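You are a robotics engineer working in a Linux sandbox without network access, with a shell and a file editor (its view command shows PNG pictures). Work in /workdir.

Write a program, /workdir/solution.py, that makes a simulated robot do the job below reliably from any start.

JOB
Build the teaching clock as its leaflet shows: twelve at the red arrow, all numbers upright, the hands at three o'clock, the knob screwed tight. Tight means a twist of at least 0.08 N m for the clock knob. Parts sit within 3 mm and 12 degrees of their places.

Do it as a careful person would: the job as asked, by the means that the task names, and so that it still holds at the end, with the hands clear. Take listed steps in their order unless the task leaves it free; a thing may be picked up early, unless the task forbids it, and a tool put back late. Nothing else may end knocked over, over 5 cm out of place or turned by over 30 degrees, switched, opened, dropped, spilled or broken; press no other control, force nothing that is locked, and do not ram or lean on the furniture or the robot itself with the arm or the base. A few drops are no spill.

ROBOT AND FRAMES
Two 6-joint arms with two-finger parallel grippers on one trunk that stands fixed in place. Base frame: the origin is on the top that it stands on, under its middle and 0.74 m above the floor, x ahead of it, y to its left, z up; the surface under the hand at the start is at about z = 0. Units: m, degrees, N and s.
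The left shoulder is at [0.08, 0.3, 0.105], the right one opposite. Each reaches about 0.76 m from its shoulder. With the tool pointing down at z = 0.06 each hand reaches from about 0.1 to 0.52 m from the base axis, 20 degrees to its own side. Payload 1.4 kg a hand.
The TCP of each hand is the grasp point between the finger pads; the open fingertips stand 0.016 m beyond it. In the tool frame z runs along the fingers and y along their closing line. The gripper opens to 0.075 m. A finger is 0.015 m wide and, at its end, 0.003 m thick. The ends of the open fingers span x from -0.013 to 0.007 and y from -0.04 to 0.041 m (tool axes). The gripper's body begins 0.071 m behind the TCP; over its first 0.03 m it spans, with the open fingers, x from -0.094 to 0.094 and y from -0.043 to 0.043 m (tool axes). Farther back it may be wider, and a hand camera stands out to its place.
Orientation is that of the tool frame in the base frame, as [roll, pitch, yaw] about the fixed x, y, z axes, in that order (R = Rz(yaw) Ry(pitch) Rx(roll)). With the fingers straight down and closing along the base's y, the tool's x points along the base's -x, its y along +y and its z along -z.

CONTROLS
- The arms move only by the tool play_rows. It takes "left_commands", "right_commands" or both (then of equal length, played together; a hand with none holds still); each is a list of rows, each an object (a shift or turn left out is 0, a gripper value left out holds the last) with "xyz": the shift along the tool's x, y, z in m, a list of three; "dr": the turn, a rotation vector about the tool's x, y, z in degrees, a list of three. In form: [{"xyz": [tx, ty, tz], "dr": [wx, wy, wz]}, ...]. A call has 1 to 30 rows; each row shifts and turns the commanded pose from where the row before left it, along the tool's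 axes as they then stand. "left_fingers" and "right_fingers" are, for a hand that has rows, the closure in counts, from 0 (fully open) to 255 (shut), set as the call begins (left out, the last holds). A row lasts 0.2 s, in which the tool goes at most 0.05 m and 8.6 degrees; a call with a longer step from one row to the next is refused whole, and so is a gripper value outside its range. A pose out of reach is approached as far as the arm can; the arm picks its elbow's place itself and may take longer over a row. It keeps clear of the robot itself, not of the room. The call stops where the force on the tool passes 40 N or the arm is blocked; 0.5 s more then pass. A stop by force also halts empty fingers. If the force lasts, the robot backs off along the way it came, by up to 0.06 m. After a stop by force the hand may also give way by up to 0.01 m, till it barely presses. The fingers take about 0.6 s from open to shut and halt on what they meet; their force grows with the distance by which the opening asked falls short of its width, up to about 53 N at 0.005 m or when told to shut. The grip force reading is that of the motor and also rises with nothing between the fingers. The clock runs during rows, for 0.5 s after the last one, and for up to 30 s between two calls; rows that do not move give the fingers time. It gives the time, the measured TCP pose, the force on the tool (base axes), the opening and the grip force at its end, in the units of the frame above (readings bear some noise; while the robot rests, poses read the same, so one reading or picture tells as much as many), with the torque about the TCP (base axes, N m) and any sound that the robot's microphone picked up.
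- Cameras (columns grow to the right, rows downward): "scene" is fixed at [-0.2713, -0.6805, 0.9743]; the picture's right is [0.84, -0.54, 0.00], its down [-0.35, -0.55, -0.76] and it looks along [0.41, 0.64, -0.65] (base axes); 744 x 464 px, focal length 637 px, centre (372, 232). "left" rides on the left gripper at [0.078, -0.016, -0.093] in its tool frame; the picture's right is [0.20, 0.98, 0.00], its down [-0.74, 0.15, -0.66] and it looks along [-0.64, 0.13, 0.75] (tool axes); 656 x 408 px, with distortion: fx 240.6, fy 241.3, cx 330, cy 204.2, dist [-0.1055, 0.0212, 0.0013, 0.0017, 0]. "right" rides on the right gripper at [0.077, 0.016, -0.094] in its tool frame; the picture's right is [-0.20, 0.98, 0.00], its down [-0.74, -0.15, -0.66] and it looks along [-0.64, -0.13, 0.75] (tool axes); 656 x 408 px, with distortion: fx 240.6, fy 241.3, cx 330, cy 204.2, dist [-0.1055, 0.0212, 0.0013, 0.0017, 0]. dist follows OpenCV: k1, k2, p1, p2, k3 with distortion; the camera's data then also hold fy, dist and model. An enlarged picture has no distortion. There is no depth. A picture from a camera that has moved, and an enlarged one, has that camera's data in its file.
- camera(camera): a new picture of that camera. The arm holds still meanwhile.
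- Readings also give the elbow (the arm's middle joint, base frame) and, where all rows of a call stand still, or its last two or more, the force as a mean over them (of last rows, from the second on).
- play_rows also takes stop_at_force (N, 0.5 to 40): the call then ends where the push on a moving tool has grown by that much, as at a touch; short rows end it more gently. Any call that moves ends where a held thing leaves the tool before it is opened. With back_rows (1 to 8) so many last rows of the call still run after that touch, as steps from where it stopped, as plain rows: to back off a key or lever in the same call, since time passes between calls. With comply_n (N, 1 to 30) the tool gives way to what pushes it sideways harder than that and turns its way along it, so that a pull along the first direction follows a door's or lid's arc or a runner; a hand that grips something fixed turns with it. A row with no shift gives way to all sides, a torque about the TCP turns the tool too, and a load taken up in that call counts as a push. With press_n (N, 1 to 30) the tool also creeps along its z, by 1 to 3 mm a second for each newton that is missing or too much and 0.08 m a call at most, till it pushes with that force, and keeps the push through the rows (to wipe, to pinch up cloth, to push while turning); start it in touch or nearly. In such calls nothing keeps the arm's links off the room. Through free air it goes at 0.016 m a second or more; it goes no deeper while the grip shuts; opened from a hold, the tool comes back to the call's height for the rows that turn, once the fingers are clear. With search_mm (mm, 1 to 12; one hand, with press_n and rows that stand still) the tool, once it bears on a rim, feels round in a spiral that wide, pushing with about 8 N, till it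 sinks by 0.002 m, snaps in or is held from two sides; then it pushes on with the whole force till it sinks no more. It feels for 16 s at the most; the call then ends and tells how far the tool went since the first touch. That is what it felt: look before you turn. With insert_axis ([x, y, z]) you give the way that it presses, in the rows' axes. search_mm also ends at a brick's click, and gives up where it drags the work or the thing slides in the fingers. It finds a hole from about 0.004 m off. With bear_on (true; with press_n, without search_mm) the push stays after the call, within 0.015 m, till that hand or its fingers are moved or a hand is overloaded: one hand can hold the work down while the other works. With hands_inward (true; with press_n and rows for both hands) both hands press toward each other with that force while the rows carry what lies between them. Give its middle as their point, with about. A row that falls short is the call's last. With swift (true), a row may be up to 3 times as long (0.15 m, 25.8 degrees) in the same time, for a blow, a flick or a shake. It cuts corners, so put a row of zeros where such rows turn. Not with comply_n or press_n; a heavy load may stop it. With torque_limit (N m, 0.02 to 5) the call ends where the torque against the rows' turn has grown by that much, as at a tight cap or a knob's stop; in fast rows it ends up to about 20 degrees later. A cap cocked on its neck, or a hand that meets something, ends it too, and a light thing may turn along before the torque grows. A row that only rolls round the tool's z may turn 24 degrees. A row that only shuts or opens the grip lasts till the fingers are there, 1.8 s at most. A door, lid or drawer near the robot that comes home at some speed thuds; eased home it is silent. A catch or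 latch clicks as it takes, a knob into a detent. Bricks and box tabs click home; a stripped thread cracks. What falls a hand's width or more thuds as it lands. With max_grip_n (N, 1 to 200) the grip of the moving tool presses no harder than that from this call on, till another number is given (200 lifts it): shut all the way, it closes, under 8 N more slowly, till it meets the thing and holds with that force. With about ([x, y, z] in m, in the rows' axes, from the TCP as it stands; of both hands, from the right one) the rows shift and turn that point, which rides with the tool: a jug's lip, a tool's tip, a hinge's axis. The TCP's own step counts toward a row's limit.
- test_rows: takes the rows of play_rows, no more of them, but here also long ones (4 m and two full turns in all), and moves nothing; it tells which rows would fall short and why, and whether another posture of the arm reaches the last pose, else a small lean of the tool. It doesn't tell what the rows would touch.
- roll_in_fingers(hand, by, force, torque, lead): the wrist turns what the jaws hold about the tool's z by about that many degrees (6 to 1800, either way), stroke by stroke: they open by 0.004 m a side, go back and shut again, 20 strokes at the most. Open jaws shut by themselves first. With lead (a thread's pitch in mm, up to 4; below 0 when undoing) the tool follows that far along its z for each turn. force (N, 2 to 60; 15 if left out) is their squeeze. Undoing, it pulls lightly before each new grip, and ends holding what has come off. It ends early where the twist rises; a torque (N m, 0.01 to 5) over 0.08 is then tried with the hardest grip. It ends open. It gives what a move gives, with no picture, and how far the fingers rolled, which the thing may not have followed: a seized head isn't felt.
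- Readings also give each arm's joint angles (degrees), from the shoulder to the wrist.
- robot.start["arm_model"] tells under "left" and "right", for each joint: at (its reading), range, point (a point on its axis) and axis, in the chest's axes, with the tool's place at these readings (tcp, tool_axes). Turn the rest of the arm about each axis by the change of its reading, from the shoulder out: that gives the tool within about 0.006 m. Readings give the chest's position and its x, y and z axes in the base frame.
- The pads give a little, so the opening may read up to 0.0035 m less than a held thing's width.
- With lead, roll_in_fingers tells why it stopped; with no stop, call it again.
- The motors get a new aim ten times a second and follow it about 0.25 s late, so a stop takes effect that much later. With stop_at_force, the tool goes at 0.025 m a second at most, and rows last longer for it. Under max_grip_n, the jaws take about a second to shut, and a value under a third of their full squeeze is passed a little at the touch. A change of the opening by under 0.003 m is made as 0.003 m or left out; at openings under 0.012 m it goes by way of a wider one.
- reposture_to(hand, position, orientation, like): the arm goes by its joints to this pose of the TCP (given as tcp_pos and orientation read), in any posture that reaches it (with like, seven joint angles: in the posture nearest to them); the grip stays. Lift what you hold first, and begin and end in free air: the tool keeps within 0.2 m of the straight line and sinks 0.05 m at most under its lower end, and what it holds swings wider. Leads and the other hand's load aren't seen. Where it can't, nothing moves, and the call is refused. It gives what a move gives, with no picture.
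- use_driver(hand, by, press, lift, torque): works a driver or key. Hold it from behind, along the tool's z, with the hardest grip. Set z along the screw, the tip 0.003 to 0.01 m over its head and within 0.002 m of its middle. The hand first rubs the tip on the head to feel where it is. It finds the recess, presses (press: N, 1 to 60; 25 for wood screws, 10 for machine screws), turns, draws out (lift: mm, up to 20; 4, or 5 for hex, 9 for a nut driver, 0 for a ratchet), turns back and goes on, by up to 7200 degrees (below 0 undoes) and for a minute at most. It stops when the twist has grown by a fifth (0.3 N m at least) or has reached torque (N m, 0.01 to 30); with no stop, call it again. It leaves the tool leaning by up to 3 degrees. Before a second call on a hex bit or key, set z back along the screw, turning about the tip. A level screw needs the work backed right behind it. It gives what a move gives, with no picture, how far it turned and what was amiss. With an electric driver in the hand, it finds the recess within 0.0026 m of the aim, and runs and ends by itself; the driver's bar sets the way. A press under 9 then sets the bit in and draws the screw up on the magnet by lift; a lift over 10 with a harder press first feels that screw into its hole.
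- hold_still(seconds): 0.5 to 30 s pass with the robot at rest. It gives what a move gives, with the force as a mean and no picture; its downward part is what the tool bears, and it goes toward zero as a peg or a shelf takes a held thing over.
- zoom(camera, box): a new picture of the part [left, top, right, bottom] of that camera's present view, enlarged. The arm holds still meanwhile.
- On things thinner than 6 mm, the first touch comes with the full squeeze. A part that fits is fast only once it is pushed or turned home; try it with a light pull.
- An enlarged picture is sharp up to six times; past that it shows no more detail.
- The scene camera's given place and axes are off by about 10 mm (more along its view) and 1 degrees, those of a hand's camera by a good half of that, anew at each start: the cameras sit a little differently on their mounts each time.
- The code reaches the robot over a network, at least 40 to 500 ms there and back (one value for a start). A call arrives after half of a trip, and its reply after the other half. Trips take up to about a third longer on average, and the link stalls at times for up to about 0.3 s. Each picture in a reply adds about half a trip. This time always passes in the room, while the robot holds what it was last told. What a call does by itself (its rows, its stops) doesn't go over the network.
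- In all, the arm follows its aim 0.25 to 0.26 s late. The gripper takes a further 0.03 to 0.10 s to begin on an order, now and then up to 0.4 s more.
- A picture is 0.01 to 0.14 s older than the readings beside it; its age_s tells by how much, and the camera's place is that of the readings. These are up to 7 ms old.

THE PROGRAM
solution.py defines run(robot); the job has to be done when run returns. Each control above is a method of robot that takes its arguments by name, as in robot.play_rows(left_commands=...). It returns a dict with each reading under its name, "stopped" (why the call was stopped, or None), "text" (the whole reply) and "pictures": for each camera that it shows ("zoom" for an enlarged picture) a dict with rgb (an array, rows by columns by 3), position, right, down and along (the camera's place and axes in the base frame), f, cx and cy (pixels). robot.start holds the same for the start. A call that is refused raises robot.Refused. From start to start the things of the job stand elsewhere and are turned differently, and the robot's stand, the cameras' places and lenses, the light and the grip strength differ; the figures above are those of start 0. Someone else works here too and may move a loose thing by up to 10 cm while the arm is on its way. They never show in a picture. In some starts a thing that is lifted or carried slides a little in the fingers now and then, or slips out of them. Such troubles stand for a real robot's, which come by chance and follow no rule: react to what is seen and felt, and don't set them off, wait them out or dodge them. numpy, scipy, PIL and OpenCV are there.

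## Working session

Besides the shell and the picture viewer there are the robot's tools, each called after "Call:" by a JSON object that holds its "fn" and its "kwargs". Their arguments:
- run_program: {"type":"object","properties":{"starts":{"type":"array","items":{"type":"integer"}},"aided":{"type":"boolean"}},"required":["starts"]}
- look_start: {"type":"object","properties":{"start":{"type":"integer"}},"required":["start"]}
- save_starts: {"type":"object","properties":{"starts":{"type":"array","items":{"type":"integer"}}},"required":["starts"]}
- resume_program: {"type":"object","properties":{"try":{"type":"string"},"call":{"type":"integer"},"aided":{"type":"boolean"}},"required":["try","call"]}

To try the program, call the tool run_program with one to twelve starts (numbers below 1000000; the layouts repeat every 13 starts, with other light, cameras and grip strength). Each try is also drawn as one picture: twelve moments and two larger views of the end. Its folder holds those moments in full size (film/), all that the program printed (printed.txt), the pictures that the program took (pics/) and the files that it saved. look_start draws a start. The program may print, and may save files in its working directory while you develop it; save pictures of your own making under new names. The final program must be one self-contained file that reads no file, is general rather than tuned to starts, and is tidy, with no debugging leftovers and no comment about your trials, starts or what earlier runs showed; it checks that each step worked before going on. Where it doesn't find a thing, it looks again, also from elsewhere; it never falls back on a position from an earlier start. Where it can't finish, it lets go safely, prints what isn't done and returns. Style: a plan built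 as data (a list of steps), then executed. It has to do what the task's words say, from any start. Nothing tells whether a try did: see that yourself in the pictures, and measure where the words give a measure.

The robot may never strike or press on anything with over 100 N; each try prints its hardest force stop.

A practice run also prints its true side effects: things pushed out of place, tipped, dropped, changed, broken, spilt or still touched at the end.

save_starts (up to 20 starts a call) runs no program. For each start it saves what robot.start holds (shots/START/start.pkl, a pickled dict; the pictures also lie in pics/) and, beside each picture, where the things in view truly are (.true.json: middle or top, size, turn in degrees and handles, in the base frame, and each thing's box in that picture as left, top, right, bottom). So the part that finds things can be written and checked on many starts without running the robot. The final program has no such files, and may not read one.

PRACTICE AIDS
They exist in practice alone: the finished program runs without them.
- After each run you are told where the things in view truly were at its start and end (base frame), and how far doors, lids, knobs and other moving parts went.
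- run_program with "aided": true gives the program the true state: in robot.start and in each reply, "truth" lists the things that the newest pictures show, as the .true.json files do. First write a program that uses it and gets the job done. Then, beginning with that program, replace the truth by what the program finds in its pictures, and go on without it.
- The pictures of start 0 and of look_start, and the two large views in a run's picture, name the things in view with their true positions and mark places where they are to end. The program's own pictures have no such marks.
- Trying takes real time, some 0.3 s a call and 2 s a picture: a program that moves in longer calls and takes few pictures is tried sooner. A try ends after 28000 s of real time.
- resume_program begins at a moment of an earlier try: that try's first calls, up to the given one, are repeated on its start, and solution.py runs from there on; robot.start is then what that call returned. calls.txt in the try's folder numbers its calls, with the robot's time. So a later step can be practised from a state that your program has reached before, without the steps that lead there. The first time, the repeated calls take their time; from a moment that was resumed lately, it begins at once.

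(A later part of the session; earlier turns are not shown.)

```bash
cd /workdir && cat src/60_hand.py src/80_job.py src/82_survey.py src/90_plan.py
```

```text
# ---------------------------------------------------------------------------
# One arm with its gripper and camera
# ---------------------------------------------------------------------------

ROW_SHIFT, ROW_TURN, MAX_ROWS = 0.04, 7.5 * RAD, 30
JOINT_MARGIN = 3 * RAD
MIN_BEND = 22 * RAD
GIVE = np.array([0.004, 0.004, 0.0009])  # how far a newton moves the fingers, along the tool's axes
TRAIL_GAIN = 0.2  # the share of the arm's trailing that the next move makes up for


class Trouble(Exception):
    """A step did not go as planned."""


def usable(q):
    return (joint_margin(q) > JOINT_MARGIN) & (q[..., 2] > MIN_BEND)


def between(a, b, count):
    return a + (b - a) * np.linspace(0, 1, count + 1)[:, None]


def joint_path(corners, pitch=RAD):
    legs = [between(a, b, int(abs(b - a).max() / pitch) + 1)[1:] for a, b in zip(corners, corners[1:])]
    return np.vstack([corners[0]] + legs)


def straight(start, end, count=24):
    """Poses along the straight line between two poses."""
    share = np.linspace(0, 1, count + 1)[:, None]
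    turned = Rotation.from_rotvec(share * rotvec(end[:3, :3] @ start[:3, :3].T)).as_matrix()
    return frame(turned @ start[:3, :3], between(start[:3, 3], end[:3, 3], count))


def rows_between(poses):
    return [{"xyz": step[:3].tolist(), "dr": (step[3:] / RAD).tolist()}
            for step in step_of(inv(poses[:-1]) @ poses[1:])]


def rows_through(poses, pace):
    """Rows that lead along the poses, each at most pace times the longest allowed."""
    steps = step_of(inv(poses[:-1]) @ poses[1:])
    effort = np.maximum(norm(steps[:, :3]) / ROW_SHIFT, norm(steps[:, 3:]) / ROW_TURN) / pace
    spent = np.concatenate([[0], np.cumsum(effort + 1e-9)])
    marks = np.interp(np.linspace(0, spent[-1], int(spent[-1]) + 2), spent, np.arange(len(poses)))
    index = np.minimum(marks.astype(int), len(steps) - 1)
    return rows_between(poses[index] @ nudge(steps[index] * (marks - index)[:, None]))


class Camera:
    """Takes enlarged pictures of given places and keeps their colours true."""

    def __init__(self, robot, name, calibration):
        self.robot, self.name, self.calibration = robot, name, calibration
        self.lens = robot.start["pictures"][name]
        self.balance = np.ones(3)
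        self.calibrated = False

    def raw_pixels(self, local):
        x = local[..., :2] / np.maximum(local[..., 2:], 0.01)
        k1, k2 = self.lens.get("dist", (0, 0))[:2]
        r2 = np.minimum((x ** 2).sum(-1, keepdims=True), 4)
        return self.lens["f"] * x * (1 + k1 * r2 + k2 * r2 ** 2) + (self.lens["cx"], self.lens["cy"])

    def in_sight(self, local, border=0.0):
        size = np.array(self.lens["rgb"].shape[1::-1])
        return (abs(self.raw_pixels(local) / size - 0.5) < 0.5 - border).all(-1) & (local[..., 2] > 0.03)

    def snap(self, points=None):
        size = np.array(self.lens["rgb"].shape[1::-1])
        middle, share = size / 2, 1.0
        if points is not None:
            uv = np.clip(self.raw_pixels(apply(inv(self.eye), points)), 0, size)
            middle, share = (uv.min(0) + uv.max(0)) / 2, np.clip((np.ptp(uv, axis=0) / size).max(), 1 / 6, 1)
        half = share * size / 2
        middle = np.clip(middle, half, size - half)
        reply = self.robot.zoom(camera=self.name, box=[int(round(v)) for v in (*(middle - half), *(middle + half))])
        view = View(reply["pictures"]["zoom"], self.balance)
        view.camera = self
        self.place(view)
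        return view


class SceneCamera(Camera):
    def __init__(self, robot, calibration):
        super().__init__(robot, "scene", calibration)
        self.given = View(self.lens).given
        self.grip = np.eye(4)

    @property
    def doubt(self):
        """By what angle its rays may be off."""
        return 0.005 if self.calibrated else 0.018

    @property
    def eye(self):
        return self.given @ nudge(self.calibration.errors("scene"))

    def anchor_pose(self, view, state=None):
        return self.given @ nudge(self.calibration.errors("scene", state))

    def place(self, view):
        view.pose = self.eye


class Hand(Camera):
    def __init__(self, robot, side, calibration):
        super().__init__(robot, side, calibration)
        self.read(robot.start)
        self.aim = self.reading
        self.mount = inv(self.reading) @ View(self.lens).given
        self.grip = inv(self.mount)
        self.fingers_known = False
        self.parked = False
        self.load = None

    def read(self, reply):
        self.reply = reply
        angles = Rotation.from_euler("xyz", reply[f"{self.name}_orientation"], degrees=True)
        self.reading = frame(angles.as_matrix(), reply[f"{self.name}_tcp_pos"])
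        self.q = inverse(self.name, self.reading)
        if np.isnan(self.q).any():
            self.q = np.delete(reply[f"{self.name}_joint angles"], 2) * RAD
        self.opening = reply[f"{self.name}_grip_width"]
        self.force = np.array(reply[f"{self.name}_ft_force"])

    def real(self, q):
        return true_tool(self.name, q, self.calibration.errors(self.name))

    def solve(self, T):
        return readings_for(self.name, T, self.calibration.errors(self.name))

    def turret_toward(self, point):
        x, y, _ = point - mount_of(self.name)
        return -SIDES[self.name] * np.arctan2(y, x)

    @property
    def pose(self):
        return self.real(self.q)

    @property
    def doubt(self):
        return 0.015 if self.calibrated else 0.08

    @property
    def eye(self):
        return self.pose @ inv(self.grip)

    def anchor_pose(self, view, state=None):
        return true_tool(self.name, view.q, self.calibration.errors(self.name, state))

    def place(self, view):
        if not hasattr(view, "q"):
            q = inverse(self.name, view.given @ inv(self.mount))
            view.q = self.q = self.q if np.isnan(q).any() else q
            view.opening = self.opening
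        view.pose = self.real(view.q) @ inv(self.grip)

    def snap(self, points=None):
        """Takes the picture again as long as the arm has not come to rest."""
        for _ in range(4):
            before = self.pose
            view = super().snap(points)
            if norm((self.pose - before)[:3, 3]) < 0.002:
                break
        return view

    def body(self, q, opening=None):
        """Balls of the arm's links, and of the gripper, at readings q."""
        errors = self.calibration.errors(self.name)
        frames = [foot_error(self.name, errors) @ T for T in links(self.name, bent(q, errors))]
        arm = np.concatenate([placed(T, local) for T, local in zip(frames, LINK_BALLS)], -2)
        tool = frames[-1] @ nudge(errors[15:])
        return arm, placed(tool, hand_balls(self.opening if opening is None else opening)), tool

    def play(self, rows, opening=None, **options):
        """Plays the rows and tells why they were cut short, if they were."""
        self.parked = False
        if opening is not None:
            options[f"{self.name}_fingers"] = int(round(255 * (1 - np.clip(opening / FULL_OPENING, 0, 1))))
        for first in range(0, len(rows), MAX_ROWS):
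            part = rows[first:first + MAX_ROWS]
            self.read(self.robot.play_rows(**{f"{self.name}_commands": part}, **options))
            if self.reply["stopped"] or "out of reach" in self.reply["text"]:
                self.aim = self.reading
                return self.reply["stopped"] or "out of reach"
            for row in part:
                self.aim = self.aim @ nudge(np.concatenate([row["xyz"], np.multiply(row["dr"], RAD)]))
        self.aim = self.aim @ nudge(TRAIL_GAIN * step_of(inv(self.aim) @ self.reading))
        return None

    def wait(self, count, **options):
        return self.play([{"xyz": [0, 0, 0], "dr": [0, 0, 0]}] * count, **options)

    def press(self, force, **options):
        """Creeps straight down until the tool pushes with that force, and eases off again."""
        start, attitude = self.pose, self.aim[:3, :3]
        up = start[2, :3]
        if not self.wait(2, press_n=force, insert_axis=(-up).tolist(), **options):
            if not self.play(rows_between(straight(start, shifted(start, dz=force * GIVE @ up ** 2), 3))):
                self.aim = frame(attitude, self.reading[:3, 3])

    def poses_along(self, corners):
        poses = forward(self.name, joint_path(corners))
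        poses[0] = self.aim
        return poses

    def accepts(self, corners):
        """Whether the robot itself finds nothing against the joint lines through the corners."""
        poses = self.poses_along(corners)
        rows = rows_between(poses[np.linspace(0, len(poses) - 1, MAX_ROWS + 1).astype(int)])
        return "fall short" not in self.robot.test_rows(**{f"{self.name}_commands": rows})["text"]

    def follow(self, corners, pace=1.0, **options):
        """Goes by joint lines through the corners."""
        return self.play(rows_through(self.poses_along(corners), pace), **options)

    def glide(self, poses, pace, **options):
        """Moves in straight lines through these true poses."""
        marks = [self.aim]
        for T in poses:
            q = self.solve(T)
            marks.append(forward(self.name, q) if joint_margin(q) > 0 else self.reading @ inv(self.pose) @ T)
        rows = [row for a, b in zip(marks, marks[1:]) for row in rows_through(straight(a, b), pace)]
        return self.play(rows, **options)

    def rise(self, height, **options):
        return self.glide([shifted(self.pose, dz=height)], 0.4, **options)

    def reach(self, T, tolerance, pace=0.4, **options):
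        """Moves straight to T until the readings show the tool there."""
        for _ in range(3):
            stopped = self.glide([T], pace, **options)
            if stopped:
                raise Trouble(f"the {self.name} arm was stopped: {stopped}")
            miss = step_of(inv(self.pose) @ T)
            if norm(miss[:3]) < tolerance and norm(miss[3:]) < 15 * tolerance:
                return
        if norm(miss[:3]) > tolerance + 0.004:
            raise Trouble(f"the {self.name} hand does not get to its goal")


# ---------------------------------------------------------------------------
# The work place: what is known of it, and moving about in it
# ---------------------------------------------------------------------------

def cube(centre, half):
    return centre + prism(box(half, half), -half / 2, half / 2)


class Workshop:
    def __init__(self, robot):
        self.robot = robot
        self.random = np.random.default_rng(0)
        self.calibration = Calibration()
        self.hands = [Hand(robot, side, self.calibration) for side in SIDES]
        self.scene = SceneCamera(robot, self.calibration)
        arms = [part for hand in self.hands for part in hand.body(hand.q)[:2]]
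        self.room = Room(np.vstack([*arms, MAST_BALLS, lift(self.scene.eye[:3, 3], 0.05)]))
        self.board_known = False
        self.loose = {}  # the poses of the parts that lie about
        self.last_seen = {}  # where parts got lost
        self.strangers = []  # colours and places of small things that were not recognised
        self.seated = []
        self.shunned = []  # postures in which something went wrong

    @property
    def board(self):
        return self.calibration.board

    def other(self, hand):
        return self.hands[hand is self.hands[0]]

    def places(self):
        return {**self.loose, **{shape: self.board @ shape.seat for shape in self.seated}}

    def loads(self):
        return [hand.load[0] for hand in self.hands if hand.load]

    def lose(self, shape, point):
        self.last_seen[shape] = np.array(point[:2])
        self.loose.pop(shape, None)
        if shape in self.seated:
            self.seated.remove(shape)

    def solids(self, without=()):
        found = board_solids(self.board) if self.board_known else []
        found += [standing_solid(apply(T, piece)) for shape, T in self.places().items() if shape not in without
                  for piece in shape.pieces]
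        return found + [standing_solid(point + prism(ellipse(0.018, 0.018, 8), -0.012, 0.013))
                        for colour, point in self.strangers if colour != "grey"]

    def space(self, hand, opening=None, without=(), load=None):
        spheres = placed(load[1], load_balls(load[0])) if load else np.zeros((0, 4))
        return Space(hand, self.other(hand), self.room, self.solids(without), opening, spheres)

    def travel(self, hand, q, opening=None, onward=None):
        """Takes the arm to the posture q; the way on from there to the posture onward has to be open too."""
        space = self.space(hand, max(hand.opening, opening or 0), load=hand.load)
        corners = space.path(hand.q, q, self.random)
        ends = np.array([q] if onward is None else [q, onward])
        if corners is not None and space.gaps(ends)[:, 1].min() < 0.03 and not hand.accepts([*corners, *ends[1:]]):
            corners = None
        stopped = "no free way" if corners is None else hand.follow(corners, opening=opening)
        for _ in range(2):
            if not stopped and norm(hand.pose[:3, 3] - hand.real(q)[:3, 3]) > 0.01:
                stopped = "something holds it back" if _ else hand.follow([hand.q, q])
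        if stopped:
            self.shunned.append((hand.name, ends[-1]))
            raise Trouble(f"the {hand.name} arm does not get there: {stopped}")

    def park(self, hand, avoid=None):
        """Folds the arm up, turned away from the other one if there is room, and clear of the balls avoid."""
        def clearance(q):
            return 1.0 if avoid is None else gaps(np.concatenate(hand.body(q)[:2], -2)[..., 2:, :], avoid).min(-1)

        if hand.parked and clearance(hand.q) > 0.06:
            return
        q = RAD * np.array([(turret, *folded, 90, 0) for turret in (-60, -45, -30, -15, 0, 15)
                            for folded in ((-12, 105, 75), (-22, 90, 80), (-22, 70, 80), (10, 60, 80))])
        gap = np.minimum(self.space(hand, load=hand.load).gaps(q)[:, :2].min(1), np.minimum(clearance(q) - 0.025, 0.045))
        best = q[np.argmax(gap - 0.0006 * np.arange(len(q)) - 0.01 * shun_cost(hand, q, self.shunned))]
        if abs(hand.q - best).max() > 5 * RAD:
            self.travel(hand, best)
        hand.parked = True

    def go(self, hand, q, opening=None, onward=None):
        """Travels, with the other arm out of the way."""
        ends = [q] if onward is None else [q, onward]
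        self.park(self.other(hand), np.vstack([part for end in ends for part in hand.body(end)[:2]]))
        self.travel(hand, q, opening, onward)

    def cover(self, view):
        """Marks everything in the view that the robot covers as hidden."""
        view.hide_balls(MAST_BALLS)
        for hand in self.hands:
            arm, grip, tool = hand.body(hand.q)
            view.hide_balls(np.vstack([arm, foot_balls(hand.name)]))
            if hand is view.camera:
                for piece in finger_pieces(hand.opening):
< truncated lines 344-466 >
...   views = {camera: [self.snap(camera)] for camera in [self.scene, *self.hands]}
            for hand in self.hands:
                stopped = hand.follow([hand.q, hand.q - (0, 30 * RAD, 0, 0, 0, 0)], 0.8)
                if stopped:
                    raise Trouble(f"the {hand.name} arm was stopped: {stopped}")
            table = self.room.table.copy()
            for camera, taken in views.items():
                taken.append(self.snap(camera))
                camera.balance = white_balance(taken, table)
                for view in taken:
                    view.rgb *= camera.balance
                    self.room.take(view)
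                if camera is self.scene:
                    table = ndimage.binary_erosion(self.room.table, iterations=2)
        for hand in self.hands:
            self.park(hand)

    def fit_board(self, view, guess, reach):
        reaches = [r for r in (0.025, 0.015, 0.01, 0.006, 0.004, 0.002, 0.001, 0.0007) if r <= reach]
        empty = [number for number, shape in enumerate(BLOCKS, 1) if shape not in self.seated]
        T = inv(view.pose) @ guess
        prior = near_pose(T, 0.01 + reach, 2 * RAD + 2 * reach)
        fit = fit_pose(self.without(view, SHAPES), board_model(empty), T, reaches, prior)
        return fit if fit and fit.support > 0.55 and fit.count > 40 else None

    def see_board(self, view, guesses=()):
        """Locates the board in the view and learns from it; gives its fit, or None."""
        fit = self.fit_board(view, self.board, 0.004) if self.board_known else None
        if not fit:
            guesses = [*guesses, *spot_board(view)] + [self.board] * self.board_known
            fits = [self.fit_board(view, guess, 0.025) for guess in guesses]
            fits = [self.fit_board(view, view.pose @ rough.pose @ flat(0, 0, hours * np.pi / 6), 0.002)
                    for rough in fits if rough for hours in range(12)]
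            fit = max(filter(None, fits), key=lambda found: found.support, default=None)
        if fit:
            camera = view.camera
            if not self.board_known:
                self.calibration.restart_board(view.pose @ fit.pose)
            if not self.calibration.take(lambda state: camera.anchor_pose(view, state), fit, camera.grip):
                return None
            self.board_known = True
            camera.place(view)
            self.room.focus = self.board[:2, 3]
            self.room.clear(self.board[:3, 3], BOARD_RADIUS + 0.01)
        return fit

    def find_board(self):
        wanted = around(self.board[:3, 3], 0.2) if self.board_known else around(np.array([0.35, 0.1]), 0.45)
        for view in self.lookouts(wanted, 8):
            for guess in spot_board(view):
                if view.camera in self.hands and not self.learn_fingers(view.camera):
                    continue
                if self.see_board(self.snap(view.camera, cube(guess[:3, 3], 0.14)), [guess]):
                    return
        raise Trouble("the board is not found")

    def learn_fingers(self, hand):
        """Finds out, once, where the fingers are in front of the hand's camera."""
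        if not hand.fingers_known:
            view = hand.snap(apply(hand.pose, prism(box(0.03, 0.065), -0.03, 0.03)))
            fit = find_fingers(view, inv(hand.mount), hand.opening)
            if fit and fit.support > 0.68:
                hand.grip, hand.fingers_known = fit.pose, True
        return hand.fingers_known

    def calibrate(self, hand):
        """Looks at the board from several sides, to learn where the hand truly is."""
        visited, good = [], 0
        for distance in (0.3, 0.25, 0.2, 0.17, 0.2, 0.25, 0.3, 0.2):
            q, cost = self.viewpoints(hand, apply(self.board, lift(ellipse(0.09, 0.09, 8), BOARD_TOP)), distance)
            for earlier in visited:
                cost = cost + 2.5 * np.exp(-(norm((q - earlier) * (1, 1, 1, 1.5, 1.5, 0.6)) / 0.7) ** 2)
            if len(q):
                self.go(hand, q[cost.argmin()], FULL_OPENING)
                visited.append(hand.q)
                good += bool(self.learn_fingers(hand) and self.see_board(self.snap(hand, cube(self.board[:3, 3], 0.13))))
                if good >= 2 and not hand.calibrated:
                    hand.calibrated = True
                    self.scene.calibrated = self.calibration.knows_scene()
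                    self.room.redraw()
                if good in (1, 2, 3):
                    self.look(hand)
            if good == 5:
                break
        if not hand.calibrated:
            self.find_board()
            raise Trouble(f"the {hand.name} camera does not see the board")
        self.room.redraw()

    def level_at(self, point):
        return BOARD_TOP if norm(point[:2] - self.board[:2, 3]) < BOARD_RADIUS else 0.0

    def note(self, shape, T):
        """Notes a part's pose, and forgets what else was thought to be there."""
        point = apply(T, shape.middle)
        for other, pose in list(self.loose.items()):
            if other is not shape and norm(apply(pose, other.middle) - point) < 0.017:
                self.lose(other, point)
        self.strangers = [(colour, place) for colour, place in self.strangers if norm(place - point) > 0.025]
        self.loose[shape] = T
        self.room.clear(point, shape.radius + 0.025)

    def unexplained(self, view, bare, colours):
        """Patches of paint on the table or the board that belong to no part whose place is known."""
        masked = self.without(view, self.seated + self.loads())
        masked.hide(apply(self.board, lift(grown(ARROW, 0.002), DIAL_TOP)))
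        for blob in find_blobs(masked, colours):
            known = [view.project(apply(T, shape.middle)) for shape, T in self.loose.items() if shape.colour == blob.colour]
            if any(norm(uv - blob.uv.mean(0)) < 0.018 * blob.scale for uv in known):
                continue
            ring = blob.uv.mean(0) + heading(np.arange(24) * 15 * RAD) * (0.5 * blob.length + 0.012) * blob.scale
            ring = ring[view.visible(ring)]
            if self.level_at(blob.middle) or (len(ring) > 5 and view.read(ring, bare).mean() > 0.3):
                yield blob

    def identify(self, view, colours, enlarge=True):
        """Recognises the parts in the view that are not accounted for."""
        bare = np.float32(bare_table(view))
        self.strangers = [(colour, place) for colour, place in self.strangers
                          if view.read(view.project(place + 0.006 * np.eye(3)), bare).min() < 1
                          or not view.visible(view.project(place)) or view.scale(place) < 0]
        for blob in list(self.unexplained(view, bare, colours)):
            free = [shape for shape in SHAPES if shape.colour == blob.colour and shape not in self.seated + self.loads()]
            if not free or norm(blob.middle - self.board[:3, 3]) > 0.65:
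                continue
            close, patch = view, blob
            if enlarge and blob.shown > 0.6:
                close = self.snap(view.camera, cube(blob.middle, 0.02 + 0.6 * blob.length))
                patches = find_blobs(self.without(close, self.seated), [blob.colour])
                patch = min(patches, key=lambda other: norm(other.middle - blob.middle), default=None)
            if not patch:
                continue
            best = patch.shown > 0.6 and recognise(close, patch, free, self.level_at(blob.middle))
            if best and (best[0] > 1.65 or (best[1] not in self.loose and (patch.shown > 0.95 or not enlarge))):
                self.note(best[1], close.pose @ best[2].pose)
            elif all(norm(place - blob.middle) > 0.025 for _, place in self.strangers):
                self.strangers.append((blob.colour, blob.middle))

    def search(self, shapes, count):
        """Looks round, and more closely at strangers, until these parts are found or the lookouts are spent."""
        def missing():
            return [shape for shape in shapes if shape not in self.loose and shape not in self.seated]

        wanted = 0.1 * around(self.board[:3, 3], 0.48)
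        for shape in missing():
            wanted = wanted + (around(self.last_seen[shape], 0.13) if shape in self.last_seen else 0)
        lookouts, visited = self.lookouts(wanted, count), []
        for number in range(2 * count):
            if not missing():
                return
            leads = [place for colour, place in self.strangers if any(shape.colour == colour for shape in missing())
                     and all(norm(place - earlier) > 0.03 for earlier in visited)]
            if leads and (number >= 3 or len(shapes) == 1):
                visited.append(max(leads, key=lambda place: wanted[cell_of(place)]))
                view = self.look(self.watch(cube(visited[-1], 0.03), 0.22))
            else:
                view = next(lookouts, None)
            if view:
                self.identify(view, sorted({shape.colour for shape in SHAPES if shape not in self.loose}))

    def see_part(self, view, shape):
        """Locates a loose part in the view, near where it was; tells whether that worked."""
        point = apply(self.loose[shape], shape.middle)
        others = self.without(view, self.loads() + [s for s in SHAPES if s is not shape and s.colour == shape.colour])
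        fit = track(others, shape, self.loose[shape], 0.008)
        fit = fit and best_turn(others, shape, fit)
        if fit and fit.support > (0.6 if shape is KNOB else 0.8):
            self.note(shape, view.pose @ fit.pose)
        else:
            self.lose(shape, point)
            self.identify(view, [shape.colour], enlarge=False)
        return shape in self.loose

    def see_load(self, view, hand, sunk=0.0, fresh=False):
        """Locates the part between the fingers, whose lowest sunk metres may be hidden."""
        shape, held = hand.load
        others = self.without(view, [s for s in self.seated if s.colour == shape.colour and s in BLOCKS])
        fit = track_held(others if shape in POINTERS else view, shape, hand.grip, held, sunk, fresh)
        if fit:
            hand.load = shape, inv(hand.grip) @ fit.pose
        return fit

    def see_seated(self, view, shape, board):
        """The pose of a part in the frame of its seat, or None if it is not seen near there."""
        seat = board.pose @ shape.seat
        model = upper_part(shape, BOARD_TOP - POCKET_FLOOR if shape in BLOCKS else 0)
        above = SHAPES[SHAPES.index(shape) + 1:] if shape in POINTERS else []
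        others = self.without(view, [s for s in self.seated if s is not shape and (s.colour == shape.colour or s in above)])
        starts, tolerance = [seat], ((0.002, 0.002, 0.002), (2, 2, 10))
        if shape is KNOB:
            starts = [seat @ flat(0, 0, 0, dz) for dz in np.arange(0, 0.011, 0.001)]
            tolerance = ((0.0001, 0.0001, 0.004), 0.5)
        elif shape in POINTERS:
            starts = [seat @ frame(turn(2, spin) @ turn(0, droop)) for spin in np.arange(-40, 41, 2) * RAD
                      for droop in (0, -4 * RAD, -8 * RAD)]
            tolerance = (0.001, (3, 1, 5))
        elif shape.is_round:
            starts = [seat @ flat(0, 0, spin) for spin in np.arange(-36, 37, 6) * RAD]
        start = max(starts, key=lambda T: edge_scores(others, model, T, np.zeros((1, 3)))[0])
        prior = near_pose(start, tolerance[0], np.multiply(tolerance[1], RAD))
        fit = fit_pose(others, model, start, [0.002, 0.001, 0.0007], prior, 12)
        return inv(seat) @ fit.pose if fit and fit.support > (0.4 if shape is KNOB else 0.5) else None

    def sight_board(self, hand, points):
        """A picture of the points by that hand, with the board's fit in it."""
        view = self.snap(hand, points)
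        board = self.see_board(view)
        if not board:
            self.find_board()
            raise Trouble("the board was not seen where it had been")
        return view, board

    def sight_seated(self, shapes, hand=None):
        """How these parts sit, by that hand from where it is and, if need be, from elsewhere."""
        found = {}
        for distance in (None, 0.17, 0.22, 0.14):
            left = [shape for shape in shapes if not is_home(shape, found.get(shape))]
            if left and (distance or hand):
                points = np.vstack([cube((self.board @ shape.seat)[:3, 3], shape.radius + 0.035) for shape in left])
                view, board = self.sight_board(self.watch(points, distance) if distance else hand, points)
                found.update({shape: self.see_seated(view, shape, board) for shape in left})
        return found


# ---------------------------------------------------------------------------
# The plan
# ---------------------------------------------------------------------------

class Step(NamedTuple):
    title: str
    action: Callable
    arguments: tuple = ()
    needs: tuple = ()  # titles of steps that must have worked
    tries: int = 3


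def seating(shape, needs):
    return Step(f"put the {shape.name} in its place", Builder.seat, (shape,), needs, tries=8)


def make_plan(builder):
    wake = Step("lift the arms", Builder.wake)
    board = Step("find the board", Builder.find_board, needs=(wake.title,))
    ready = (board.title,)
    cameras = [Step(f"set the {hand.name} camera by the board", Builder.calibrate, (hand,), ready) for hand in builder.hands]
    parts = Step("look for the parts", Builder.search, (SHAPES, 6), ready)
    blocks = [seating(shape, ready) for shape in BLOCKS]
    check = Step("check the blocks", Builder.check, needs=ready)
    gather = [Step(f"bring the {shape.name} within reach", Builder.bring_near, (shape,), ready)
              for shape in (MINUTE_HAND, KNOB)]
    hour = seating(HOUR_HAND, ready)
    minute = seating(MINUTE_HAND, (hour.title,))
    knob = seating(KNOB, (minute.title,))
    tight = Step("screw the knob tight", Builder.tighten, needs=(knob.title,))
    time = Step("set the hands to three o'clock", Builder.set_pointers, needs=(tight.title,))
    clear = Step("take the hands clear", Builder.withdraw)
    return [wake, board, *cameras, parts, *blocks, check, *blocks, *gather, hour, minute, knob, tight, time, clear]


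def attempt(builder, step):
    """Tries a step as often as it allows; gives what went wrong last, or None."""
    builder.shunned.clear()
    for _ in range(step.tries):
        try:
            builder.recover()
            step.action(builder, *step.arguments)
            return None
        except (Trouble, builder.robot.Refused, np.linalg.LinAlgError) as error:
            trouble = str(error)
    return trouble


def run(robot):
    builder = Builder(robot)
    troubles = {}
    for step in make_plan(builder):
        blocked = [title for title in step.needs if troubles[title]]
        troubles[step.title] = f"could not {blocked[0]}" if blocked else attempt(builder, step)
    for title, trouble in troubles.items():
        if trouble:
            print(f"Not done: {title} ({trouble})")
```

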